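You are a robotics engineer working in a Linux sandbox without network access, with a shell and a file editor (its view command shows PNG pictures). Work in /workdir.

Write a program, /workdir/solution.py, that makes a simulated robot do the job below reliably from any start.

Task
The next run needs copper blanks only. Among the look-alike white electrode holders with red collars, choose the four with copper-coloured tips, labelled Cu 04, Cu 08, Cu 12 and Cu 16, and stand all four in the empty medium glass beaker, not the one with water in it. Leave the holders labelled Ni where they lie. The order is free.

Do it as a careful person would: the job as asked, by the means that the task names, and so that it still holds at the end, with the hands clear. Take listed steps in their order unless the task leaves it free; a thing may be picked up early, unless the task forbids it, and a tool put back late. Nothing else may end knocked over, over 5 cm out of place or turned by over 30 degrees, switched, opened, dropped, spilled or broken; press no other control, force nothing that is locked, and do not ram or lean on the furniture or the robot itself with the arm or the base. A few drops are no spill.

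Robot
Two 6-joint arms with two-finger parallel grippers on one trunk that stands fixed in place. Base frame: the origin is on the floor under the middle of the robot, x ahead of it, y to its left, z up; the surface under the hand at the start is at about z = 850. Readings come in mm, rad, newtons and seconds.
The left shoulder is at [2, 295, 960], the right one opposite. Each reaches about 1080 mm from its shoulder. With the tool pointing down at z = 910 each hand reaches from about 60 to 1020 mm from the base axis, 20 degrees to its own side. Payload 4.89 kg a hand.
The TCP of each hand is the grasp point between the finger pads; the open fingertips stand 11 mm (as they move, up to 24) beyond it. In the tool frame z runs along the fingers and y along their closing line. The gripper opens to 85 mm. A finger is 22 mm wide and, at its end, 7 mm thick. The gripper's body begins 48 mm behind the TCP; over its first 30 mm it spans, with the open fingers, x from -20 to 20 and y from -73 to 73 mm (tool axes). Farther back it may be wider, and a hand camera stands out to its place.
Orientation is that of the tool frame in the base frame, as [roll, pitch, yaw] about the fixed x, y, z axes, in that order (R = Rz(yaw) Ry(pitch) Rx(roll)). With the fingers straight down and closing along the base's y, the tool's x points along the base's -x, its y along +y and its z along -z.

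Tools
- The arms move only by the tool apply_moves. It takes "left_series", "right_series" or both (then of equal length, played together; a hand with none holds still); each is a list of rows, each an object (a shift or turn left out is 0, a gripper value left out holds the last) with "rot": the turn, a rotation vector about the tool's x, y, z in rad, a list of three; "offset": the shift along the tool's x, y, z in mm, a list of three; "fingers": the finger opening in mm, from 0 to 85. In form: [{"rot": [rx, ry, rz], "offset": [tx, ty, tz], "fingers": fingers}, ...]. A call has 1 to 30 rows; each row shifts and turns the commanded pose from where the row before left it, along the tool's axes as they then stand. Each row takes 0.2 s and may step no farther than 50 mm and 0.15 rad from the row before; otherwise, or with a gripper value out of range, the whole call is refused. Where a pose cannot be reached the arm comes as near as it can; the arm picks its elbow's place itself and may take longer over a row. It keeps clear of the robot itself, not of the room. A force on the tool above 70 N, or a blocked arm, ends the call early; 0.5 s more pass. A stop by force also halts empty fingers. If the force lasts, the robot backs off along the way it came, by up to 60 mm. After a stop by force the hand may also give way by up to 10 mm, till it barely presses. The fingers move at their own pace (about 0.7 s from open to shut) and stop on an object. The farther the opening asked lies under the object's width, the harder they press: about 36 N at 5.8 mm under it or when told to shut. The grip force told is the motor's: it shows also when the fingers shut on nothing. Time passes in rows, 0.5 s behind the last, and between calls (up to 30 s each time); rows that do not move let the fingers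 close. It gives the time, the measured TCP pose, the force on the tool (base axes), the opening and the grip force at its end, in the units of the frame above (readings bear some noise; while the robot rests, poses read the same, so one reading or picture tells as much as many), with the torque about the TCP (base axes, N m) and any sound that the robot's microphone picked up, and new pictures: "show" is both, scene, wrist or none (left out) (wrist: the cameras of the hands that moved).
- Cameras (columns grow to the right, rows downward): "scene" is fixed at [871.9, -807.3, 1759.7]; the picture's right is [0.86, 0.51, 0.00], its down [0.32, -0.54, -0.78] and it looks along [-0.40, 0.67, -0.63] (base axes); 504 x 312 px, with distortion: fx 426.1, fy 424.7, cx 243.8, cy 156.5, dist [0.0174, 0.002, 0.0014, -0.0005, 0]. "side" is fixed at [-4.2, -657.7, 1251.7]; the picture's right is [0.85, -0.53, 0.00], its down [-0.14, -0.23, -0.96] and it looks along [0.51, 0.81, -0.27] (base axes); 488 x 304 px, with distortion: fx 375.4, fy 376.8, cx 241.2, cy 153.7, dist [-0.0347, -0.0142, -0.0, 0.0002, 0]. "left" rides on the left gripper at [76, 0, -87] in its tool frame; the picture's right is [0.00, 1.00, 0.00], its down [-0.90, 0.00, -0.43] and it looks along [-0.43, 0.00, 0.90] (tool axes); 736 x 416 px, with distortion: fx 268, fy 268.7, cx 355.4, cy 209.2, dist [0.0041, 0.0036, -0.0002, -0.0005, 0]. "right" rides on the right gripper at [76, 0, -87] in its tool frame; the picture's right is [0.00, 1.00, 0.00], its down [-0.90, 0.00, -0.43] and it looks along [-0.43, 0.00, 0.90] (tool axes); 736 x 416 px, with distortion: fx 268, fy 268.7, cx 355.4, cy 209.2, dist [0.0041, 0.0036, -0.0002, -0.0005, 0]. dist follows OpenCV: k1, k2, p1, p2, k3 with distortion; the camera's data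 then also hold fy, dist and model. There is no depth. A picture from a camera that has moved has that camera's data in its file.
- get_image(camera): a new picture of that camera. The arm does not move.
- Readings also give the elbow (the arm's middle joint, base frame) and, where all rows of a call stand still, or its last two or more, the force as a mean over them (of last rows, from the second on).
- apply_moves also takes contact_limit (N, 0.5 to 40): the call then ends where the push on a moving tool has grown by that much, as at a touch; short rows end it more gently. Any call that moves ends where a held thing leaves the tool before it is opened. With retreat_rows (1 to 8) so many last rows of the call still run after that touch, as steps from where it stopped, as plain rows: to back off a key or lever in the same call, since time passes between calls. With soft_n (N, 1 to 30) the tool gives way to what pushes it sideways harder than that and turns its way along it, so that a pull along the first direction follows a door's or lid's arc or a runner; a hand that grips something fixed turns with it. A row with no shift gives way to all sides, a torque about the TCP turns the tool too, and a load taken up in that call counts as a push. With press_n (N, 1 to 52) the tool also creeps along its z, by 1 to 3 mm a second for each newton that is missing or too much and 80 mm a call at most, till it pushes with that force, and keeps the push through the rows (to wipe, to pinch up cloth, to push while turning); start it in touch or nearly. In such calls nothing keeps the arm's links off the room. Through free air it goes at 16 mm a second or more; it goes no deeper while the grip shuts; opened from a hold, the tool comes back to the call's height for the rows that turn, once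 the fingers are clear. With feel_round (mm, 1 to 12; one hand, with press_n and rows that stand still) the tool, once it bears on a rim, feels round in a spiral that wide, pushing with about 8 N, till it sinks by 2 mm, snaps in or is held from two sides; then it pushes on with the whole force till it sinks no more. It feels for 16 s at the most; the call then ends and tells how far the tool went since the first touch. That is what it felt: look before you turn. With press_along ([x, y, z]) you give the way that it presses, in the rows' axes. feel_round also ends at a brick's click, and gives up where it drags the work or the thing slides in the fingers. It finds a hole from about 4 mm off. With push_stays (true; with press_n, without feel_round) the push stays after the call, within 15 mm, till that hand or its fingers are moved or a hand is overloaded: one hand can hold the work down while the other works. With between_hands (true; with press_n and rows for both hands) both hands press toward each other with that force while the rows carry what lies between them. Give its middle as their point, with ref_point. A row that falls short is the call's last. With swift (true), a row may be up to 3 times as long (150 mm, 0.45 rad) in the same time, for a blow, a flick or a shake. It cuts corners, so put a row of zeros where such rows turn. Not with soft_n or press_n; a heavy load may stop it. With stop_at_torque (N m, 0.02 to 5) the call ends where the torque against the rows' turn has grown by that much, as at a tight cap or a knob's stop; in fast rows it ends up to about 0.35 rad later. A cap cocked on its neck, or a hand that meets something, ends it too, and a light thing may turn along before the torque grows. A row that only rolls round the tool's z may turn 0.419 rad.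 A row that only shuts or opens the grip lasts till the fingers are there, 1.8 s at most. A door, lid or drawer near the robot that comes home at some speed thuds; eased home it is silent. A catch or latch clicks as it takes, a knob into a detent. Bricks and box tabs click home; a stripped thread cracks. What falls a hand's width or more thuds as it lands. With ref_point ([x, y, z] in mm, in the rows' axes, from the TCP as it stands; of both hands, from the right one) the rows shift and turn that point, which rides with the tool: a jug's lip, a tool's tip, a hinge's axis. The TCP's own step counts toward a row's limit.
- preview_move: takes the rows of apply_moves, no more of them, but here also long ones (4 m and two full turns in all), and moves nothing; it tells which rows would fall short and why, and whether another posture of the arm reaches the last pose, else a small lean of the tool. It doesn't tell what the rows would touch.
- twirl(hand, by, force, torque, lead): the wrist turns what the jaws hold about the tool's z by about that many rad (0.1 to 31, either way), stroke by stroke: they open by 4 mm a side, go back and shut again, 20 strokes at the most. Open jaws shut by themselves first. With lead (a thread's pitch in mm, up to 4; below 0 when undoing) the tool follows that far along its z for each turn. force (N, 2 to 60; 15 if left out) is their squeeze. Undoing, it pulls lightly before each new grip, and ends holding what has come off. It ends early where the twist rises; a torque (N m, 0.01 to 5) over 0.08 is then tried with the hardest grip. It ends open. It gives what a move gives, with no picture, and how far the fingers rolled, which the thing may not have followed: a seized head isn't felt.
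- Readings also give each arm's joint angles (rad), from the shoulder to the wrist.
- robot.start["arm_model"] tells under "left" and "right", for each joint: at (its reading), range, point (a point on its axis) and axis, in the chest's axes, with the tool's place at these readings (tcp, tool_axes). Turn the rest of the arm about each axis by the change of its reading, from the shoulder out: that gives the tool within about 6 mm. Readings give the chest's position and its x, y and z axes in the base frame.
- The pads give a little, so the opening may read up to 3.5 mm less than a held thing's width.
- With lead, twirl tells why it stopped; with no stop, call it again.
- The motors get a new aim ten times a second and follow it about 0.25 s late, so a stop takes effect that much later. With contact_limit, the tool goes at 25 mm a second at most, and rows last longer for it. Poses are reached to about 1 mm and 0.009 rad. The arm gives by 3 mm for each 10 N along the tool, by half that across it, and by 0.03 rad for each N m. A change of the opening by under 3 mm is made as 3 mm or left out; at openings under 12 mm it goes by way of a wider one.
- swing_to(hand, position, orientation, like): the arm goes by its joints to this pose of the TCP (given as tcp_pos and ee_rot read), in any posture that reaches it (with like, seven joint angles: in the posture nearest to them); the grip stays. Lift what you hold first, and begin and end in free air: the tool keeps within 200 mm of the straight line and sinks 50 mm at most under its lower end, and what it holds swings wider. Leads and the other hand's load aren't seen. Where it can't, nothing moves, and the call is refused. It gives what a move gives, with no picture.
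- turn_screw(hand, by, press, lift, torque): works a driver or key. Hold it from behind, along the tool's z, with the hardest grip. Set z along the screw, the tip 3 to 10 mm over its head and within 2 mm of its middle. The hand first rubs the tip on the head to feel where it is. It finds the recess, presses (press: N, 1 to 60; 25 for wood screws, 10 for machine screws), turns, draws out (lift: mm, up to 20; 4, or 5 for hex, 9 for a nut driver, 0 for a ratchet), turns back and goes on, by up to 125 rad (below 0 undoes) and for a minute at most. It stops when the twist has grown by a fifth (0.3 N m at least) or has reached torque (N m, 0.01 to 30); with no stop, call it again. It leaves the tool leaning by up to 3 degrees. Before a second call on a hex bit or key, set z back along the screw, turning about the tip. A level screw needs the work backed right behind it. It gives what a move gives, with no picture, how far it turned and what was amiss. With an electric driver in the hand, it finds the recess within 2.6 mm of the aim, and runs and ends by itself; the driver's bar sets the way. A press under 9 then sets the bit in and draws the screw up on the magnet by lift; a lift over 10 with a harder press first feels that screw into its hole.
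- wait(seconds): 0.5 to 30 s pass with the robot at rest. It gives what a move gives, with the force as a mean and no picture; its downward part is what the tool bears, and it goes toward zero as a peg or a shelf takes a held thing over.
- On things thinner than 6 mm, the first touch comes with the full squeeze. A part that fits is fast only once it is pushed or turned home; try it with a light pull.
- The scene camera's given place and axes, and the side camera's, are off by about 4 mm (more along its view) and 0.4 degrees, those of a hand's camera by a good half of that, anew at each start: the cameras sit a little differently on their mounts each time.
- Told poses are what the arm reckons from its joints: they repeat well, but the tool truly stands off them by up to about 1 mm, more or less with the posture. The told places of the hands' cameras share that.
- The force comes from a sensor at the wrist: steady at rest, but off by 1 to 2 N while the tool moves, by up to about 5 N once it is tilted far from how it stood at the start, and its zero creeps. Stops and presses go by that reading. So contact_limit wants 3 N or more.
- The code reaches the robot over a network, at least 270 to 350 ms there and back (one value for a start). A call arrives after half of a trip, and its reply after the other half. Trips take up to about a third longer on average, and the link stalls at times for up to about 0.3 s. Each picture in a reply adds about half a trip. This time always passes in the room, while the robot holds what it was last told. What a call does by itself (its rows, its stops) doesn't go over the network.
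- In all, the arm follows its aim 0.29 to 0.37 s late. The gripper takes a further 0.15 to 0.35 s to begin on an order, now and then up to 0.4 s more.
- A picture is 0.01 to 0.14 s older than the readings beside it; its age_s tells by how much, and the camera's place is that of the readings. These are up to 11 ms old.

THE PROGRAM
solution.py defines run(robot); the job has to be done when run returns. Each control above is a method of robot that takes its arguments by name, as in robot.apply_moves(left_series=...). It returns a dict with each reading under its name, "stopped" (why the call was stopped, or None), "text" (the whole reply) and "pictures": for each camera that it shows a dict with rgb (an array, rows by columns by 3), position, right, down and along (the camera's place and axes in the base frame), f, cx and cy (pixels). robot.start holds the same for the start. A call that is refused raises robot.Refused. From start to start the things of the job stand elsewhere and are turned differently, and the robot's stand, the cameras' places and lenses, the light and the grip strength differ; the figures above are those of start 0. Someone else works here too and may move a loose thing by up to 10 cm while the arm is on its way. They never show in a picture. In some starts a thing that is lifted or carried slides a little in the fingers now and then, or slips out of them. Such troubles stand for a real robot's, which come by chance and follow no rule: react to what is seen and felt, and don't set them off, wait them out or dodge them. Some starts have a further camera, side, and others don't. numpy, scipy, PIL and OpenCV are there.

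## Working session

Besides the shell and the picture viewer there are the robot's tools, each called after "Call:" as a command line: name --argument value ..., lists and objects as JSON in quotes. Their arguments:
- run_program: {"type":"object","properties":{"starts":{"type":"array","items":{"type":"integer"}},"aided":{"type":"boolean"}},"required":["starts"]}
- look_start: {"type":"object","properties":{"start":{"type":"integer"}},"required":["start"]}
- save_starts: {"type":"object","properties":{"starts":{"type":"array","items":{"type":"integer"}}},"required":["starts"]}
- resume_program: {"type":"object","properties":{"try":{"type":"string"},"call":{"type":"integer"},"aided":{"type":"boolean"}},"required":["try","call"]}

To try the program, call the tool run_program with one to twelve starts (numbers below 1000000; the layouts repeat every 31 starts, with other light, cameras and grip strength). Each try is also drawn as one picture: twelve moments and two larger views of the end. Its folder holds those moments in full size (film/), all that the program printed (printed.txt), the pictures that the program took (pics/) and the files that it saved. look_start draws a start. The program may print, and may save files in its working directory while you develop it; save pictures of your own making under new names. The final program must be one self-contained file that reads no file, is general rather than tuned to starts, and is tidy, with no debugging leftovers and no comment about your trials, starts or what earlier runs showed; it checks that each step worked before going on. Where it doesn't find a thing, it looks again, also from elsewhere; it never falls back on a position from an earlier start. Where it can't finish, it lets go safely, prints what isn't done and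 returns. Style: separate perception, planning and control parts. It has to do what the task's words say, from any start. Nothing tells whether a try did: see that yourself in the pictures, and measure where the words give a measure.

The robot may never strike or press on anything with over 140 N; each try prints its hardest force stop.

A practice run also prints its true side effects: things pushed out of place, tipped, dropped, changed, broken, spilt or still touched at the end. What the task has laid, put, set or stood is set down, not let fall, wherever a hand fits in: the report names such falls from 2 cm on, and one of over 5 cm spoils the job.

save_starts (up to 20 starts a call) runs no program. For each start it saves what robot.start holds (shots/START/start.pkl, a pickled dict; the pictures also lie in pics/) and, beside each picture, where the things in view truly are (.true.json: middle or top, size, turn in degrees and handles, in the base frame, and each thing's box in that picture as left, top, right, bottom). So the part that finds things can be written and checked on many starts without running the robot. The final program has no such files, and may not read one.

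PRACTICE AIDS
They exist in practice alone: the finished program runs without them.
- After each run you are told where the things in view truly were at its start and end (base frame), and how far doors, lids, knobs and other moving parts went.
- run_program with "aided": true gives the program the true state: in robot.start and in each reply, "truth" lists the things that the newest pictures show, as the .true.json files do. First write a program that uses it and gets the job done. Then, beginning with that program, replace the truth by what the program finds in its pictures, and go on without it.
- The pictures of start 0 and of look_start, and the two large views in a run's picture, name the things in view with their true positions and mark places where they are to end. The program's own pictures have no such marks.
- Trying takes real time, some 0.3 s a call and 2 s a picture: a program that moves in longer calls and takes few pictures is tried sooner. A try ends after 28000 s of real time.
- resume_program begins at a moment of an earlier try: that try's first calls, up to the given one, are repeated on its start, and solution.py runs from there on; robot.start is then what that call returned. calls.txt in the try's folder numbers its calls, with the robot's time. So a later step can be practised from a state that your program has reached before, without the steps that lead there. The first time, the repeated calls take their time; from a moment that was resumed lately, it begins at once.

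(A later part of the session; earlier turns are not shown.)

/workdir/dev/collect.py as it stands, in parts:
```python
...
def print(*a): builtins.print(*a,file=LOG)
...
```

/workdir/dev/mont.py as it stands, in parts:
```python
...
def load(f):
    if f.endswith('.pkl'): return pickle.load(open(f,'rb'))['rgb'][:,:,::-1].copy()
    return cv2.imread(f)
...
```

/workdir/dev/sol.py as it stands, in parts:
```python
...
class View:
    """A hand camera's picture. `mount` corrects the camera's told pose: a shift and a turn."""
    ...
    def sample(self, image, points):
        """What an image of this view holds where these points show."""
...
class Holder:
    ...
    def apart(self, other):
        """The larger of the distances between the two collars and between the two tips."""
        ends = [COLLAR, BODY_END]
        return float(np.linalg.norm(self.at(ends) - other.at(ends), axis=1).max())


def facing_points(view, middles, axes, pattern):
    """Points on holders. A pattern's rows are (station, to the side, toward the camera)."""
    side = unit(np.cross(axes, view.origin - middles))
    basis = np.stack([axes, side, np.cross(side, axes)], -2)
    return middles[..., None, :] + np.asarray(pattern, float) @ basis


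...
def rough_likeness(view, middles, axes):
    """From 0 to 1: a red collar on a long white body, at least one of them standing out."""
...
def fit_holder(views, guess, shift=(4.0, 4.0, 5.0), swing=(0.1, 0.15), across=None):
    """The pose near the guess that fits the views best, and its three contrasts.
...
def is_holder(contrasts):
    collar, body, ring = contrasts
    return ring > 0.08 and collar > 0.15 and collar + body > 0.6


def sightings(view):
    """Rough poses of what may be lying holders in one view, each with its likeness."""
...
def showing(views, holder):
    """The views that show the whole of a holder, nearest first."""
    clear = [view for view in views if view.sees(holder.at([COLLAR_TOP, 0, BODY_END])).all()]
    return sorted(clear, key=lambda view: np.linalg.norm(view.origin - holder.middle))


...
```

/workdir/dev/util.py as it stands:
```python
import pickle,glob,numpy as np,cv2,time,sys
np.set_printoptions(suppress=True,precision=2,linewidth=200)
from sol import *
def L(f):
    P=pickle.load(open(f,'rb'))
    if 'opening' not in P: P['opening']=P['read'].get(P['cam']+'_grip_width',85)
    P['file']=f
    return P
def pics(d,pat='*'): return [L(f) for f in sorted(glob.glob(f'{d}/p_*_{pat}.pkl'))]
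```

```bash
cd /workdir && cat dev/proto2.py; cat dev/t_ins.py dev/t_ins2.py dev/t_sur.py dev/mont.py; ls runs/005_start40 runs/004_start1; nproc; free -g
```

```text
import numpy as np, cv2, pickle
from scipy.spatial.transform import Rotation as Rot
np.set_printoptions(suppress=True,precision=2,linewidth=200)
DOWN=np.array([[-1.,0,0],[0,1,0],[0,0,-1]])
def Rz(a): return Rot.from_euler('z',a,degrees=True).as_matrix()
def Ry(a): return Rot.from_euler('y',a,degrees=True).as_matrix()
def Rx(a): return Rot.from_euler('x',a,degrees=True).as_matrix()
def unit(v): v=np.array(v,float); return v/np.linalg.norm(v)
def frame(z,x):
    z=unit(z); x=np.array(x,float); x=unit(x-z*(x@z)); return np.column_stack([x,np.cross(z,x),z])
class Bot:
    def __init__(s,robot):
        s.r=robot; s.last=robot.start; s.n=0; s.cmd={h:s.pose(h) for h in('left','right')}; s.verbose=True
    def pose(s,h):
        return np.array(s.last[h+'_tcp_pos'],float),Rot.from_euler('xyz',s.last[h+'_ee_rot']).as_matrix()
    def rows(s,h,p,R,step=40,rstep=0.14,fingers=None):
        p0,R0=s.cmd[h]; p=np.array(p,float)
        rv=Rot.from_matrix(R0.T@R).as_rotvec()
        n=max(1,int(np.ceil(max(np.linalg.norm(p-p0)/step,np.linalg.norm(rv)/rstep))))
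        rows=[];Rc=R0
        for i in range(n):
            row={'rot':(rv/n).tolist(),'offset':(Rc.T@(p-p0)/n).tolist()}
            if fingers is not None: row['fingers']=fingers
            rows.append(row); Rc=Rc@Rot.from_rotvec(rv/n).as_matrix()
        return rows
    def extra(s):
        for l in s.last['text'].split('\n'):
            if not l.startswith(('time:','left_','right_','chest ','left joints','right joints')): print('   TEXT',l)
    def move(s,h,p,R,step=40,fingers=None,rstep=0.14,**kw):
        rows=s.rows(h,p,R,step,rstep,fingers); s.cmd[h]=(np.array(p,float),R)
        for i in range(0,len(rows),30):
            s.last=s.r.apply_moves(**{h+'_series':rows[i:i+30]},**kw); s.extra()
            if s.last['stopped']: print('STOP',s.last['stopped']); s.cmd[h]=s.pose(h); break
        p1,R1=s.pose(h)
        if np.linalg.norm(p1-p)>4: s.cmd[h]=s.pose(h)
        if s.verbose or np.linalg.norm(p1-p)>4: print(h,'->',np.round(p,1),'err',np.round(p1-p,1),round(np.degrees(Rot.from_matrix(R1.T@R).magnitude()),2),'t',s.last['time'],'F',s.last[h+'_force'],'w',s.last[h+'_grip_width'],'q',s.last[h+'_joint angles'])
        return s.last
    def grip(s,h,w):
        s.last=s.r.apply_moves(**{h+'_series':[{'fingers':w}]}); s.extra()
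        print(h,'grip',w,s.last[h+'_grip_width'],s.last[h+'_gripper_force'],s.last['left_force'],s.last['right_force'],'t',s.last['time'])
    def pic(s,cam,name=None):
        r=s.r.get_image(camera=cam); P=r['pictures'][cam]
        s.n+=1
        P['truth']=r.get('truth'); P['cam']=cam; P['read']={k:v for k,v in s.last.items() if k not in('pictures','truth','arm_model')}
        pickle.dump(P,open(f'p_{s.n:03d}_{name or cam}.pkl','wb'))
        return P
UP=np.array([0,0,1.])
import builtins
LOG=open('log.txt','w',buffering=1)
def print(*a): builtins.print(*a,file=LOG)
def look(b,h,target,dirn,dist,xhint,name):
    dirn=unit(dirn); F=frame(dirn,xhint); R=F@Ry(25.5)
    b.move(h,np.array(target)-dist*dirn-R@np.array([76,0,-87.]),R); return b.pic(h,name)
def run(robot):
    b=Bot(robot)
    T=robot.start['truth']
    H=[np.array(t['centre']) for t in T if t['name']=='electrode holder']
    o=min([h for h in H if h[2]<860],key=lambda h:h[1])-np.array([371,-130,856.])
    beaker=np.array([t['centre'] for t in T if t['name']=='medium beaker'][0])
    park={'left':np.array([380,300,1100.]),'right':np.array([380,-300,1100.])}
    def near(P,c,name='electrode holder'):
        L=[t for t in P['truth'] if t['name']==name]
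        return min(L,key=lambda t:np.linalg.norm(np.array(t['centre'])-c)) if L else None
    def inhand(h,P,tag):
        p,R=b.pose(h); t=near(P,p); bk=near(P,p,'medium beaker')
        print('INHAND',tag,h,t and (R.T@(t['centre']-p),t['centre'],t['tilt'],t['yaw']),b.last[h+'_grip_width'],'beaker',bk and bk['centre'])
    for h in park: b.move(h,park[h],DOWN)
    for h in park:
        sg=1 if h=='left' else -1
        for k,(d,yaw) in enumerate([((0,0,-1),0),((0.4,0,-1),0),((0.0,0.4,-1),90),((0.0,-0.4,-1),-90),((0.4,-0.6*sg,-1),0)]):
            look(b,h,[430,200*sg,850],d,300,Rz(yaw)@[-1,0,0],'cal')
        b.move(h,park[h],DOWN)
    for k,(c,tilt) in enumerate([((371,-130,856),88),((431,190,856),88),((660,100,870),109),((660,-116,870),108)]):
        c=np.array(c)+o; t=np.radians(tilt); a=np.array([np.sin(t),0,-np.cos(t)])
        g,r,sg=('left','right',1) if c[1]>o[1] else ('right','left',-1)
        b.move(g,[*c[:2],1050],DOWN,fingers=30); P=b.pic(g,'pre'); t=near(P,c); print('PRE',c,t and (t['centre'],t['yaw'],t['tilt']))
        if t: c=np.array(t['centre'])
        gp=c-3*a; tcp=np.array([gp[0],gp[1],max(875.5,gp[2]+11)])
        b.move(g,[*c[:2],1040],DOWN)
        b.move(g,tcp+25*UP,DOWN)
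        b.move(g,tcp,DOWN,step=5,contact_limit=5)
        b.grip(g,0)
        p,R=b.pose(g); cl=R.T@(c-p); al=R.T@a; cl[1]=0; al[1]=0; print('GRASP',cl)
        b.move(g,[*tcp[:2],1030],DOWN); inhand(g,b.pic(g,'held'),'lift')
        ang=np.arccos(al[2]); al2=ang/2
        Rg=frame([0,-sg*np.sin(al2),-np.cos(al2)],[0,-sg,1])
        Hc=np.array([380,0,1010.]); pg=Hc-Rg@cl
        b.move(g,pg,Rg); inhand(g,b.pic(g,'give'),'give')
        A=Rg@al; Rr=frame(A,[-1,0,0]); pr=Hc+A*(-26-23.5)
        if b.last[g+'_grip_width']<5:
            b.move(g,[*b.pose(g)[0][:2],1100],DOWN,fingers=85); inhand(g,b.pic(g,'lost'),'LOST'); b.move(g,park[g],DOWN); continue
        b.move(r,pr-A*60,Rr,fingers=40); b.pic(r,'recv')
        b.move(r,pr,Rr,step=15)
        b.grip(r,0); b.grip(g,30)
        b.move(g,pg-Rg[:,2]*60,Rg); inhand(r,b.pic(g,'gave'),'gave')
        b.move(g,park[g],DOWN)
        b.move(r,[pr[0],pr[1],1100],DOWN)
        b.move(r,[*beaker[:2],1100],DOWN); P=b.pic(r,'above'); inhand(r,P,'above')
        if b.last[r+'_grip_width']<5:
            b.move(r,[*b.pose(r)[0][:2],1100],DOWN,fingers=85); inhand(r,b.pic(r,'lost'),'LOST'); b.move(r,park[r],DOWN); continue
        t=near(P,beaker,'medium beaker')
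        if t: beaker=np.array(t['centre'])
        top=np.array([beaker[0],beaker[1],1100]); b.move(r,top,DOWN)
        b.move(r,top-150*UP,DOWN,step=4,contact_limit=3.5)
        b.grip(r,20)
        b.move(r,top-70*UP,DOWN,step=15); b.grip(r,85); P=b.pic(r,'after')
        print('AFTER',[(t['name'][:1],t['centre'],t.get('tilt')) for t in P['truth'] if np.linalg.norm(np.array(t['centre'])-beaker)<70])
        b.move(r,park[r],DOWN)
from util import *
D=[]
for d in sorted(glob.glob('runs/005_*')):
    for k in range(6):
        P=pics(d,f'ins{k}*'); V=[View(p,p['mount']) for p in P]; g=Holder(P[0]['c'],P[0]['ax'])
        h,c=fit_holder(showing(V,g),g)
        if d.endswith(('40','45')): print(d[-2:],k,h.middle-g.middle,np.degrees(h.axis-g.axis),c,len(V))
        for p,v in zip(P,V):
            if v.sees(h.at([-30,0,59])).all():
                h1,_=fit_holder([v],h,shift=(1,1,1),swing=(.015,.015)); D.append((d,k,p['file'].split('ins')[-1][1:-4],p['file'],h1.middle,h1.axis))
pickle.dump(D,open('dev/ins.pkl','wb'))
from util import *
D=pickle.load(open('dev/ins.pkl','rb'))
ds=sorted({x[0] for x in D}); names=sys.argv[1:]
S,Y=np.meshgrid(np.arange(62,-6,-1/3.6),np.arange(-7,7,1/3.6)); pat=np.stack([S,Y,0*S],-1).reshape(-1,3)
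h,w=S.shape; M=np.zeros((h*len(ds)*len(names),w*6,3),np.uint8)
for d,k,n,f,c,a in D:
    if n in names:
        p=L(f); v=View(p,p['mount']); im=v.sample(v.rgb,facing_points(v,c,a,pat)).reshape(h,w,3)
        r=names.index(n)*len(ds)+ds.index(d); M[r*h:r*h+h,k*w:k*w+w]=np.clip(im,0,255)[:,:,::-1]
cv2.imwrite('view/a.png',M)
from util import *
import sol
for d in sorted(glob.glob('runs/005_*')):
    P=pics(d); M={p['cam']:p['mount'] for p in P}
    T=pickle.load(open(d+'/truth.pkl','rb'))
    V=[View(p,M[p['cam']]) for p in P if 'survey' in p['file']]
    t0=time.time(); R=find_rims(V,(500,0),450); t1=time.time()
    b=[t for t in T if t['name']=='medium beaker'][0]['centre']
    H=find_holders(V); t2=time.time()
    o=min([np.array(t['centre']) for t in T if t['name']=='electrode holder' and t['centre'][2]<860],key=lambda h:h[1])-np.array([371,-130,856.])
    C=np.array([(371,-130,856),(431,190,856),(371,330,856),(660,100,870),(660,-8,870),(660,-116,870)])+o
    e=[min((h.middle-c for h in H),key=np.linalg.norm) for c in C]
    print(d[-2:],[(np.round(r[0][:2]-b[:2]).astype(int).tolist(),round(r[1],2)) for r in R[:3]],np.round(e).astype(int).tolist(),[np.round(h.middle-o).astype(int).tolist() for h in H if np.linalg.norm(h.middle-C,axis=1).min()>6 and (h.middle-o)[0]<800],len(H),round(t1-t0,1),round(t2-t1,1))
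import sys,pickle,cv2,numpy as np
def load(f):
    if f.endswith('.pkl'): return pickle.load(open(f,'rb'))['rgb'][:,:,::-1].copy()
    return cv2.imread(f)
out=sys.argv[1]; cols=int(sys.argv[2]); sc=float(sys.argv[3]); fs=sys.argv[4:]
ims=[cv2.resize(load(f),None,fx=sc,fy=sc,interpolation=cv2.INTER_CUBIC if sc>=1 else cv2.INTER_AREA) for f in fs]
H=max(i.shape[0] for i in ims);W=max(i.shape[1] for i in ims)
M=np.zeros((H*((len(ims)+cols-1)//cols),W*cols,3),np.uint8)
for k,(i,f) in enumerate(zip(ims,fs)):
    cv2.putText(i,f.split('/')[-1],(5,15),0,0.45,(0,255,255),1)
    M[k//cols*H:k//cols*H+i.shape[0],k%cols*W:k%cols*W+i.shape[1]]=i
cv2.imwrite(out,M)
runs/004_start1:
calls.txt
film
film.png
log.txt
p_001_cal.pkl
p_002_cal.pkl
p_003_cal.pkl
p_004_cal.pkl
p_005_cal.pkl
p_006_cal.pkl
p_007_cal.pkl
p_008_cal.pkl
p_009_cal.pkl
p_010_cal.pkl
p_011_pre.pkl
p_012_held.pkl
p_013_give.pkl
p_014_recv.pkl
p_015_gave.pkl
p_016_above.pkl
p_017_after.pkl
p_018_pre.pkl
p_019_held.pkl
p_020_give.pkl
p_021_recv.pkl
p_022_gave.pkl
p_023_above.pkl
p_024_after.pkl
p_025_pre.pkl
p_026_held.pkl
p_027_give.pkl
p_028_recv.pkl
p_029_gave.pkl
p_030_above.pkl
p_031_after.pkl
p_032_pre.pkl
p_033_held.pkl
p_034_give.pkl
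p_035_recv.pkl
p_036_gave.pkl
p_037_above.pkl
p_038_after.pkl
pics
printed.txt
solution.py

runs/005_start40:
calls.txt
film
film.png
log.txt
p_001_survey.pkl
p_002_survey.pkl
p_003_survey.pkl
p_004_survey.pkl
p_005_survey.pkl
p_006_survey.pkl
p_007_survey.pkl
p_008_survey.pkl
p_009_survey.pkl
p_010_survey.pkl
p_011_survey.pkl
p_012_survey.pkl
p_013_survey.pkl
p_014_survey.pkl
p_015_survey.pkl
p_016_survey.pkl
p_017_ins0hiM.pkl
p_018_ins0hiP.pkl
p_019_ins0top.pkl
p_020_ins0loM.pkl
p_021_ins0loP.pkl
p_022_ins0miM.pkl
p_023_ins1hiM.pkl
p_024_ins1hiP.pkl
p_025_ins1top.pkl
p_026_ins1loM.pkl
p_027_ins1loP.pkl
p_028_ins1miM.pkl
p_029_ins2hiM.pkl
p_030_ins2hiP.pkl
p_031_ins2top.pkl
p_032_ins2loM.pkl
p_033_ins2loP.pkl
p_034_ins2miM.pkl
p_035_ins3hiM.pkl
p_036_ins3hiP.pkl
p_037_ins3top.pkl
p_038_ins3loM.pkl
p_039_ins3loP.pkl
p_040_ins3miM.pkl
p_041_ins4hiM.pkl
p_042_ins4hiP.pkl
p_043_ins4top.pkl
p_044_ins4loM.pkl
p_045_ins4loP.pkl
p_046_ins4miM.pkl
p_047_ins5hiM.pkl
p_048_ins5hiP.pkl
p_049_ins5top.pkl
p_050_ins5loM.pkl
p_051_ins5loP.pkl
p_052_ins5miM.pkl
pics
printed.txt
solution.py
truth.pkl
2
               total        used        free      shared  buff/cache   available
Mem:               3           0           3           0           0           3
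Swap:              0           0           0
```

View /workdir/start0/pics/000_scene.png

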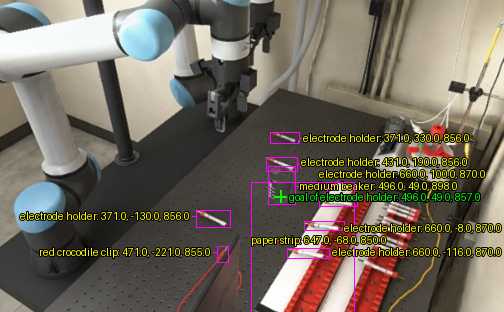

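```bash
cd /workdir && python3 dev/mont.py view/a.png 2 1 runs/005_start40/p_003_survey.pkl runs/005_start40/p_006_survey.pkl runs/005_start40/p_023_ins1hiM.pkl runs/005_start40/p_029_ins2hiM.pkl runs/005_start40/p_031_ins2top.pkl runs/005_start40/p_037_ins3top.pkl
```

```text
(no output)
```

View /workdir/view/a.png

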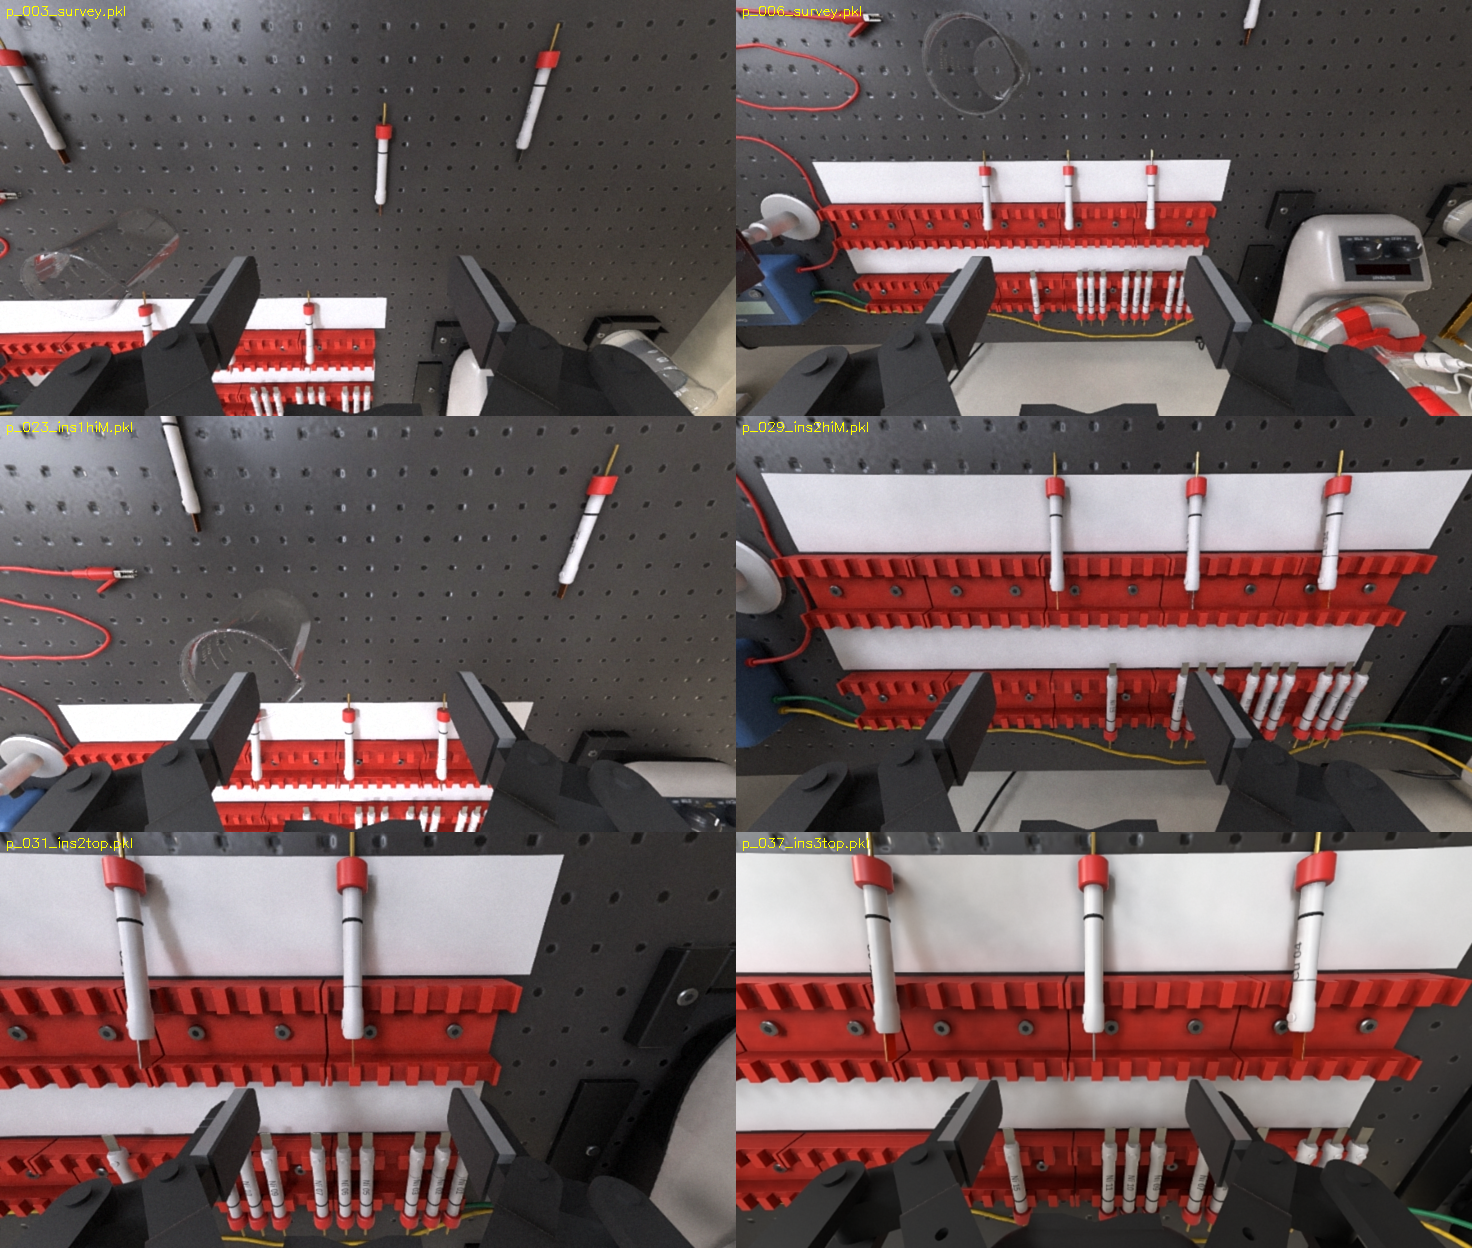

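```bash
cd /workdir && cat > dev/t_cu.py <<'E'
from util import *
D=pickle.load(open('dev/ins.pkl','rb'))
def tint(view,h):
    S,Y=np.meshgrid(np.arange(48,58,0.5),np.arange(-10,10.1,0.5)); pat=np.stack([S,Y,0*S],-1).reshape(-1,3)
    im=view.sample(view.rgb,facing_points(view,h.middle,h.axis,pat)).reshape(*S.shape,3).mean(1)
    r,g,b=im.T; y=(g-b)/(g+b+20); side=np.abs(Y[:,0])
    return y[side<=4].max()-np.median(y[side>=6]), (g-b)[side<=4].max()-np.median((g-b)[side>=6])
R={}
for d,k,n,f,c,a in D:
    p=L(f); v=View(p,p['mount']); R.setdefault((n,k),[]).append(tint(v,Holder(c,a)))
for key in sorted(R): print(key,'Ni' if key[1] in(0,3) else 'Cu',np.round(np.array(R[key])[:,0]*100).astype(int),np.round(np.array(R[key])[:,1]).astype(int))
E
python3 dev/t_cu.py
```

```text
('hiM', 0) Ni [4 4 5 3 4 4 5 5] [4 3 3 3 4 3 3 3]
('hiM', 1) Cu [21 23 24 21 23 19 26 22] [14 16 14 17 15 13 16 17]
('hiM', 2) Cu [18 17 21 20 19 17 17] [15 13 14 17 16 17 14]
('hiM', 3) Ni [ 0 -1  0  0  0  1  0  0] [0 0 0 0 0 1 0 0]
('hiM', 4) Cu [20 17 22 22 20 20 19 19] [16 19 14 15 15 13 18 15]
('hiM', 5) Cu [22 20 22 24 22 25 23 17] [15 20 14 15 14 15 14 12]
('hiP', 0) Ni [ 8  9 13  8 11  6 15 11] [6 6 6 6 6 4 7 7]
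('hiP', 1) Cu [16 30 30 30 22 18 30 32] [13 18 14 17 15 13 14 16]
('hiP', 2) Cu [31 33 37 37 35 29 38 38] [20 11 12 21 15 19 13 19]
('hiP', 3) Ni [ 8  7  8  9 10  8  8] [4 3 2 3 4 5 3]
('hiP', 4) Cu [36 41 37 36 38 36 36 27] [21 23 17 17 19 18 19 19]
('hiP', 5) Cu [26 31 27 32 30 26 30 16] [13 20 14 14 15 15 15 13]
('loM', 0) Ni [4 5 7 4 5 4 5] [5 4 4 5 4 4 4]
('loM', 1) Cu [23 28] [20 20]
('loM', 2) Cu [19 18 19 20 21 18 19 20] [17 16 12 18 17 16 18 16]
('loM', 3) Ni [0 1 0 0 0 0 1 1] [1 1 1 1 0 2 1 1]
('loM', 4) Cu [21 18 21 22 20 20 21 19] [16 20 14 18 18 18 17 19]
('loM', 5) Cu [27 24 27 29 26 28 29 20] [18 27 16 18 18 18 19 16]
('loP', 0) Ni [ 8 10 14  9 11  7 14 10] [6 6 6 7 7 5 7 6]
('loP', 1) Cu [24 34 32 29 25 23 31 32] [19 21 18 25 20 19 18 19]
('loP', 2) Cu [29 40 36 34 29] [20 24 20 23 17]
('loP', 3) Ni [7 5 8 8 5 5] [4 2 3 4 4 2]
('loP', 4) Cu [21 23 30 37 33 32] [15 14 16 24 18 21]
('loP', 5) Cu [28 27 29 28 24] [19 17 20 17 19]
('miM', 0) Ni [4 4 5 4 4 3 6 6] [7 4 3 5 5 6 4 5]
('miM', 1) Cu [25 21 22 25] [19 18 21 18]
('miM', 2) Cu [20 21 22 22 22 17 20 22] [15 15 12 16 18 20 17 16]
('miM', 3) Ni [1 2 2 2 1 2 2 1] [1 1 1 1 1 1 2 0]
('miM', 4) Cu [23 20 22 23 21 24 23 19] [18 20 15 16 19 16 17 18]
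('miM', 5) Cu [24 23 27 30 22 28 24 18] [15 26 17 17 19 19 16 16]
('top', 0) Ni [4 4 5 4 4 3 6 5] [6 5 4 5 5 4 6 6]
('top', 1) Cu [8 8 7 8 6 8] [15 16 15 17 10 13]
('top', 2) Cu [8 9 8 9 8 6 8 9] [15 15 15 24 11 14 13 16]
('top', 3) Ni [0 0 1 2 1 0 1 0] [0 0 1 1 1 0 1 1]
('top', 4) Cu [ 9  7  7 10  8  8  9  7] [12 14 13 14 14 11 15 13]
('top', 5) Cu [ 9  8  8  7  9  8 10 10] [15 15 13 11 14 13 12 16]
```

```bash
cd /workdir && cat > dev/t_sur2.py <<'E'
from util import *
import sol
for d in sorted(glob.glob('runs/005_*'))[:3]:
    P=pics(d); M={p['cam']:p['mount'] for p in P}
    T=pickle.load(open(d+'/truth.pkl','rb'))
    V=[View(p,M[p['cam']]) for p in P if 'survey' in p['file']]
    o=min([np.array(t['centre']) for t in T if t['name']=='electrode holder' and t['centre'][2]<860],key=lambda h:h[1])-np.array([371,-130,856.])
    t0=time.time()
    G=sorted((s+(i,) for i,v in enumerate(V) for s in sightings(v)),key=lambda s:-s[0]); print(d,len(G),time.time()-t0)
    tried,found=[],[]
    for l,g,i in G:
        clear=showing(V,g)[:4]
        if not clear or any(g.apart(x)<12 for x in tried+found): continue
        tried.append(g); t0=time.time()
        h,c=fit_holder(clear,g,shift=(5,4,7))
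        if is_holder(c): found.append(h)
        if g.middle[0]-o[0]<760: print(round(l,2),i,np.round(g.middle-o),np.round(g.axis,1),'->',np.round(h.middle-o),h.axis,c,is_holder(c),[round(float(rough_likeness(v,g.middle,g.axis)),1) for v in clear],round(time.time()-t0,2))
    print(len(tried),len(found))
    break
E
python3 dev/t_sur2.py
```

```text
runs/005_start40 341 2.9199423789978027
1.0 0 [368. 327. 857.] [ 1.  0. -0.] -> [372. 328. 857.] [ 1.    0.01 -0.07] [0.89 0.66 0.49] True [1.0, 1.0, 1.0, 1.0] 0.18
1.0 0 [ 369. -133.  857.] [ 1.  0. -0.] -> [ 372. -129.  857.] [ 1.   -0.   -0.08] [0.86 0.68 0.49] True [0.6, 0.8, 0.9, 0.6] 0.17
1.0 0 [428. 187. 857.] [ 1.  0. -0.] -> [432. 188. 856.] [ 1.   -0.01 -0.06] [0.9  0.69 0.46] True [1.0, 1.0, 1.0, 1.0] 0.17
1.0 2 [664.  98. 868.] [1.  0.  0.3] -> [661.  98. 867.] [ 0.95 -0.    0.33] [0.9  0.76 0.4 ] True [1.0, 1.0, 1.0, 1.0] 0.17
1.0 3 [662.  98. 857.] [ 1.  0. -0.] -> [661.  98. 867.] [ 0.95 -0.    0.32] [0.81 0.62 0.39] True [0.8, 0.1, 0.0, 1.0] 0.16
1.0 3 [666. -13. 857.] [ 1.  -0.1 -0. ] -> [660.  -7. 869.] [0.96 0.01 0.28] [0.89 0.56 0.48] True [1.0, 0.0, 0.0, 0.0] 0.18
1.0 5 [ 660. -124.  857.] [ 1.  -0.2 -0. ] -> [ 660. -115.  870.] [ 0.96 -0.    0.28] [0.91 0.6  0.36] True [0.0, 0.0, 1.0, 0.0] 0.18
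1.0 6 [ 659. -128.  857.] [ 0.9 -0.3 -0. ] -> [ 659. -124.  869.] [ 0.92 -0.25  0.29] [ 0.84 -0.03  0.16] True [0.0, 0.0, 0.0, 0.0] 0.17
1.0 7 [658. -18. 857.] [ 1.  -0.3 -0. ] -> [660. -16. 867.] [ 0.95 -0.24  0.22] [ 0.84 -0.04  0.22] True [0.0, 0.0, 0.0, 0.0] 0.17
1.0 7 [660.  90. 857.] [ 1.  -0.3 -0. ] -> [661.  91. 865.] [ 0.94 -0.22  0.25] [ 0.79 -0.05  0.21] True [0.0, 0.0, 0.0, 0.0] 0.18
1.0 8 [ 490. -718.  868.] [-0.  -1.   0.3] -> [ 492. -720.  862.] [ 0.02 -0.99  0.14] [0.74 0.41 0.  ] False [1.0] 0.05
1.0 10 [ 665. -114.  857.] [ 1.  0. -0.] -> [ 660. -115.  870.] [ 0.96 -0.    0.28] [0.91 0.6  0.36] True [1.0, 0.0, 0.0, 0.2] 0.18
1.0 11 [664.  -4. 857.] [ 1.   0.1 -0. ] -> [660.  -8. 871.] [0.96 0.   0.28] [0.93 0.57 0.44] True [0.0, 0.1, 0.0, 1.0] 0.18
1.0 13 [660. 104. 857.] [ 1.   0.2 -0. ] -> [662.  98. 867.] [ 0.95 -0.    0.32] [0.81 0.62 0.39] True [0.0, 0.0, 1.0, 0.0] 0.18
1.0 15 [ 658. -107.  857.] [ 1.   0.2 -0. ] -> [ 660. -115.  869.] [ 0.98 -0.01  0.22] [0.91 0.54 0.32] True [0.0, 0.0, 0.0, 0.0] 0.18
1.0 15 [659.  -0. 857.] [ 1.   0.3 -0. ] -> [660.  -8. 871.] [0.95 0.   0.3 ] [0.93 0.59 0.44] True [0.0, 0.0, 0.0, 0.2] 0.17
0.77 10 [ 721. -112.  857.] [-1.  -0.1 -0. ] -> [ 722. -114.  868.] [-0.9  -0.02  0.43] [0.09 0.58 0.  ] False [0.0, 0.0, 0.0, 0.8] 0.19
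0.7 3 [702.  97. 857.] [-1.   0.1 -0. ] -> [703.  98. 872.] [-0.96 -0.01  0.27] [0.12 0.56 0.  ] False [0.0, 0.0, 0.7, 0.0] 0.17
0.7 3 [710. 104. 857.] [-1.  -0.1 -0. ] -> [703.  99. 869.] [-0.96 -0.04  0.26] [0.12 0.57 0.  ] False [0.0, 0.2, 0.7, 0.0] 0.18
0.7 4 [703. -14. 857.] [-1.   0.2 -0. ] -> [699.  -6. 872.] [-0.98 -0.03  0.22] [0.11 0.53 0.  ] False [0.2, 0.0, 0.0, 0.0] 0.18
0.7 5 [ 752. -114.  857.] [ 0.3 -1.  -0. ] -> [ 746. -108.  869.] [ 0.4  -0.92  0.02] [0.25 0.2  0.  ] False [0.0, 0.0, 0.0, 0.0] 0.17
0.7 5 [688. 103. 868.] [-0.9 -0.2  0.3] -> [700.  99. 870.] [-0.98 -0.03  0.2 ] [0.14 0.55 0.  ] False [0.0, 0.7, 0.2, 0.0] 0.18
0.7 5 [691. -12. 868.] [-0.9  0.2  0.3] -> [701.  -8. 873.] [-0.96 -0.    0.28] [0.17 0.44 0.  ] False [0.7, 0.0, 0.0, 0.3] 0.17
0.7 6 [ 688. -127.  868.] [-0.9  0.3  0.3] -> [ 694. -115.  874.] [-0.99  0.03  0.13] [0.04 0.48 0.  ] False [0.0, 0.0, 0.0, 0.7] 0.17
0.7 7 [699. -21. 868.] [-0.8  0.5  0.3] -> [702. -15. 872.] [-0.94  0.25  0.23] [0.17 0.32 0.  ] False [0.0, 0.0, 0.0, 0.2] 0.17
0.7 10 [ 710. -114.  868.] [-1.   0.1  0.3] -> [ 709. -114.  875.] [-0.91 -0.05  0.4 ] [0.13 0.54 0.  ] False [0.0, 0.0, 0.7, 0.7] 0.18
0.7 11 [742.   1. 857.] [ 0.9  0.3 -0. ] -> [729.  -3. 864.] [0.88 0.43 0.17] [0.1  0.13 0.  ] False [0.0, 0.0, 0.0, 0.0] 0.19
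0.7 11 [ 710. -121.  857.] [-1.   0.2 -0. ] -> [ 707. -117.  866.] [-0.97  0.08  0.25] [0.07 0.53 0.  ] False [0.0, 0.0, 0.7, 0.0] 0.17
0.7 12 [705.  -6. 857.] [-1.   0.1 -0. ] -> [701.  -7. 874.] [-0.95 -0.04  0.31] [0.14 0.54 0.  ] False [0.0, 0.1, 0.0, 0.7] 0.18
0.7 13 [ 689. -120.  868.] [-0.9  0.2  0.3] -> [ 699. -115.  874.] [-0.99 -0.    0.15] [0.09 0.55 0.  ] False [0.0, 0.7, 0.2, 0.0] 0.18
0.7 13 [691.  -7. 868.] [-0.9 -0.2  0.3] -> [702.  -7. 873.] [-0.96 -0.03  0.27] [0.19 0.44 0.  ] False [0.1, 0.7, 0.2, 0.0] 0.19
0.7 14 [ 687. -113.  868.] [-0.9 -0.2  0.3] -> [ 700. -113.  871.] [-0.98 -0.07  0.18] [0.14 0.51 0.  ] False [0.7, 0.0, 0.0, 0.0] 0.18
0.7 15 [694.  11. 857.] [-1.  -0.3 -0. ] -> [703.  -0. 868.] [-0.95 -0.26  0.18] [0.17 0.33 0.  ] False [0.0, 0.0, 0.0, 0.0] 0.18
0.7 2 [710.  96. 868.] [-1.   0.   0.3] -> [707.  98. 872.] [-0.94  0.    0.34] [0.12 0.57 0.  ] False [0.1, 0.0, 0.3, 0.7] 0.17
0.7 6 [690.  94. 868.] [-1.   0.1  0.3] -> [701.  98. 873.] [-0.96 -0.01  0.28] [0.16 0.55 0.  ] False [0.7, 0.0, 0.0, 0.0] 0.19
0.61 2 [739. 110. 868.] [0.2 0.9 0.3] -> [746. 113. 869.] [0.03 1.   0.05] [0.03 0.35 0.04] False [0.0, 0.1, 0.0, 0.0] 0.17
0.57 13 [ 476. -423.  857.] [-0.7 -0.7 -0. ] -> [ 476. -419.  853.] [-0.64 -0.77 -0.01] [0.32 0.04 0.03] False [0.0, 0.0, 0.0, 0.0] 0.19
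0.56 3 [710. -20. 857.] [ 0.9 -0.4 -0. ] -> [709. -12. 867.] [ 0.8  -0.55  0.22] [0.32 0.09 0.  ] False [0.0, 0.0, 0.0, 0.0] 0.18
0.51 11 [710.  -2. 868.] [0.9 0.2 0.3] -> [708.  -6. 872.] [0.83 0.35 0.43] [0.19 0.19 0.  ] False [0.0, 0.0, 0.0, 0.0] 0.18
0.5 11 [760. -82. 868.] [-1.   0.   0.3] -> [757. -82. 875.] [-0.99 -0.07  0.14] [0.17 0.09 0.  ] False [0.0, 0.0, 0.0, 0.5] 0.21
0.48 3 [756. 127. 868.] [-1.  -0.1  0.3] -> [760. 128. 872.] [-0.97 -0.13  0.19] [0.22 0.15 0.  ] False [0.0, 0.0, 0.5, 0.2] 0.18
0.47 11 [725.   1. 868.] [0.9 0.3 0.3] -> [714.  -5. 867.] [0.83 0.35 0.43] [0.16 0.19 0.  ] False [0.0, 0.0, 0.0, 0.0] 0.18
0.47 11 [756.   5. 868.] [0.9 0.4 0.3] -> [768.  14. 873.] [0.89 0.15 0.42] [0.17 0.38 0.  ] False [0.0, 0.0, 0.0, 0.0] 0.17
0.46 3 [644.  20. 857.] [-0.9 -0.4 -0. ] -> [655.  21. 850.] [-0.87 -0.49  0.09] [0.15 0.2  0.  ] False [0.0, 0.0, 0.5, 0.0] 0.18
0.44 15 [ 431. -551.  868.] [-0.9 -0.4  0.3] -> [ 432. -548.  867.] [-0.78 -0.49  0.38] [0.31 0.02 0.  ] False [0.4, 0.0] 0.09
0.43 15 [ 436. -578.  857.] [-0.8 -0.6 -0. ] -> [ 434. -583.  860.] [-0.84 -0.54  0.05] [0.3  0.05 0.  ] False [0.4, 0.0] 0.09
0.41 8 [431. 189. 857.] [ 1.   0.3 -0. ] -> [432. 188. 856.] [ 1.   -0.01 -0.06] [0.91 0.69 0.46] True [0.0, 0.0, 0.0, 0.0] 0.17
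0.41 2 [648.  78. 868.] [-0.7  0.7  0.3] -> [654.  83. 862.] [-0.7   0.69  0.17] [0.13 0.14 0.  ] False [0.0, 0.0, 0.0, 0.1] 0.18
0.4 14 [ 517. -491.  857.] [-0.6 -0.8 -0. ] -> [ 517. -495.  856.] [-0.64 -0.77  0.02] [0.29 0.06 0.  ] False [0.0, 0.0, 0.0] 0.13
0.4 14 [ 525. -555.  857.] [-0.7 -0.7 -0. ] -> [ 525. -549.  855.] [-0.64 -0.75  0.17] [0.33 0.13 0.  ] False [0.0] 0.05
0.4 3 [637.  79. 857.] [-1.   0.3 -0. ] -> [647.  79. 857.] [-0.93  0.33  0.18] [0.16 0.2  0.  ] False [0.0, 0.0, 0.4, 0.0] 0.17
0.39 10 [ 651. -143.  868.] [-0.7  0.7  0.3] -> [ 650. -145.  862.] [-0.81  0.56  0.17] [0.14 0.18 0.  ] False [0.0, 0.0, 0.0, 0.0] 0.18
0.39 15 [ 440. -576.  868.] [-0.9 -0.2  0.3] -> [ 440. -581.  861.] [-0.9  -0.08  0.42] [0.34 0.04 0.  ] False [0.4, 0.0] 0.09
0.39 2 [678.  91. 857.] [-1.  -0.3 -0. ] -> [692.  98. 874.] [-1.   -0.01  0.03] [0.06 0.56 0.  ] False [0.0, 0.0, 0.0, 0.4] 0.17
0.38 9 [ 648. -319.  857.] [-0.9 -0.5 -0. ] -> [ 656. -313.  852.] [-0.85 -0.52  0.07] [0.15 0.2  0.  ] False [0.4, 0.2, 0.4, 0.0] 0.17
0.38 10 [ 744. -129.  868.] [ 0.2 -0.9  0.3] -> [ 742. -124.  874.] [ 0.28 -0.93  0.21] [0.29 0.17 0.02] False [0.0, 0.1, 0.0, 0.0] 0.17
0.38 7 [686. -25. 857.] [-1.  0. -0.] -> [678. -11. 871.] [-0.97  0.08 -0.24] [0.08 0.27 0.  ] False [0.0, 0.0, 0.0, 0.0] 0.19
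0.38 2 [645. 180. 857.] [-0.9  0.5 -0. ] -> [657. 176. 849.] [-0.85  0.53  0.07] [0.14 0.21 0.  ] False [0.0, 0.0, 0.4, 0.0] 0.18
0.37 2 [645. 129. 857.] [-0.9 -0.4 -0. ] -> [654. 131. 849.] [-0.82 -0.57  0.05] [0.15 0.2  0.  ] False [0.0, 0.0, 0.1, 0.0] 0.17
0.37 14 [ 758. -267.  868.] [ 0.5 -0.8  0.3] -> [ 760. -264.  861.] [ 0.56 -0.83  0.07] [0.25 0.13 0.  ] False [0.0, 0.0, 0.0] 0.13
0.37 2 [703.  94. 868.] [ 0.9 -0.2  0.3] -> [703.  96. 884.] [ 0.94 -0.35 -0.01] [0.29 0.11 0.  ] False [0.0, 0.0, 0.0, 0.0] 0.18
0.37 14 [ 646. -315.  868.] [-0.9 -0.2  0.3] -> [ 647. -321.  860.] [-0.93 -0.29  0.2 ] [0.16 0.14 0.  ] False [0.0, 0.4, 0.0, 0.0] 0.18
0.37 12 [686.  -3. 857.] [-1.  -0.3 -0. ] -> [691.  -6. 877.] [-0.99 -0.13 -0.07] [0.22 0.31 0.  ] False [0.0, 0.2, 0.0, 0.0] 0.18
0.36 15 [ 429. -537.  857.] [-0.8 -0.6 -0. ] -> [ 432. -531.  853.] [-0.75 -0.66 -0.01] [0.3  0.03 0.  ] False [0.4, 0.0] 0.1
0.36 0 [645. 146. 857.] [-0.9 -0.5 -0. ] -> [651. 157. 851.] [-0.77 -0.64 -0.09] [0.2  0.12 0.  ] False [0.0, 0.0, 0.0, 0.0] 0.2
0.35 8 [ 647. -156.  857.] [-0.9  0.5 -0. ] -> [ 651. -149.  857.] [-0.79  0.61  0.01] [0.15 0.2  0.  ] False [0.0, 0.0, 0.0, 0.0] 0.2
0.35 10 [ 648. -138.  857.] [-0.9  0.3 -0. ] -> [ 648. -133.  857.] [-0.93  0.25  0.28] [0.19 0.17 0.  ] False [0.0, 0.0, 0.3, 0.0] 0.18
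0.35 8 [ 747. -328.  868.] [0.2 0.9 0.3] -> [ 749. -328.  862.] [-0.12  0.95  0.3 ] [0.29 0.19 0.11] False [0.0, 0.0, 0.4] 0.13
0.35 15 [647.  64. 857.] [-0.9  0.5 -0. ] -> [651.  69. 852.] [-0.81  0.58 -0.06] [0.17 0.19 0.  ] False [0.0, 0.0, 0.0, 0.0] 0.17
0.35 15 [647. -40. 857.] [-0.9  0.5 -0. ] -> [653. -40. 854.] [-0.84  0.54  0.06] [0.15 0.22 0.  ] False [0.0, 0.1, 0.1, 0.0] 0.17
0.35 10 [ 648. -271.  857.] [-0.9 -0.4 -0. ] -> [ 657. -271.  848.] [-0.85 -0.53 -0.04] [0.14 0.14 0.  ] False [0.0, 0.0, 0.0, 0.0] 0.17
0.35 2 [636. 116. 857.] [-1.  -0.2 -0. ] -> [645. 115. 860.] [-0.96 -0.2   0.18] [0.19 0.17 0.  ] False [0.0, 0.0, 0.2, 0.0] 0.19
0.33 7 [648. -83. 857.] [-0.9 -0.4 -0. ] -> [655. -85. 852.] [-0.87 -0.49  0.09] [0.14 0.22 0.  ] False [0.0, 0.0, 0.0, 0.2] 0.18
0.32 9 [ 639. -333.  857.] [-1.  -0.1 -0. ] -> [ 650. -336.  848.] [-0.99  0.06  0.09] [0.26 0.23 0.  ] False [0.3, 0.0, 0.0, 0.0] 0.17
0.32 2 [637. 191. 857.] [-1.   0.3 -0. ] -> [649. 192. 853.] [-0.96  0.27 -0.11] [0.29 0.12 0.  ] False [0.0, 0.1, 0.3, 0.0] 0.16
0.32 15 [648.  77. 857.] [-0.9  0.4 -0. ] -> [648.  77. 854.] [-0.9   0.43  0.06] [0.17 0.21 0.  ] False [0.2, 0.2, 0.2, 0.2] 0.17
0.31 7 [650.  16. 857.] [-1.  -0.2 -0. ] -> [657.  17. 847.] [-0.91 -0.4   0.12] [0.11 0.23 0.  ] False [0.0, 0.0, 0.0, 0.0] 0.17
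0.29 15 [649. -29. 857.] [-1.   0.3 -0. ] -> [648. -30. 856.] [-0.91  0.41  0.02] [0.17 0.18 0.  ] False [0.2, 0.1, 0.1, 0.4] 0.18
0.29 15 [ 517. -590.  868.] [ 0.5 -0.8  0.3] -> [ 516. -591.  861.] [ 0.35 -0.89  0.28] [0.32 0.13 0.04] False [0.3, 0.1] 0.09
0.29 2 [643.  51. 857.] [-0.8 -0.6 -0. ] -> [649.  64. 864.] [-0.74 -0.63 -0.23] [0.26 0.13 0.  ] False [0.0, 0.0, 0.0, 0.0] 0.17
0.29 15 [ 425. -500.  857.] [-1.  -0.2 -0. ] -> [ 422. -498.  856.] [-0.99 -0.13 -0.11] [0.36 0.02 0.  ] False [0.0] 0.05
227 31
```

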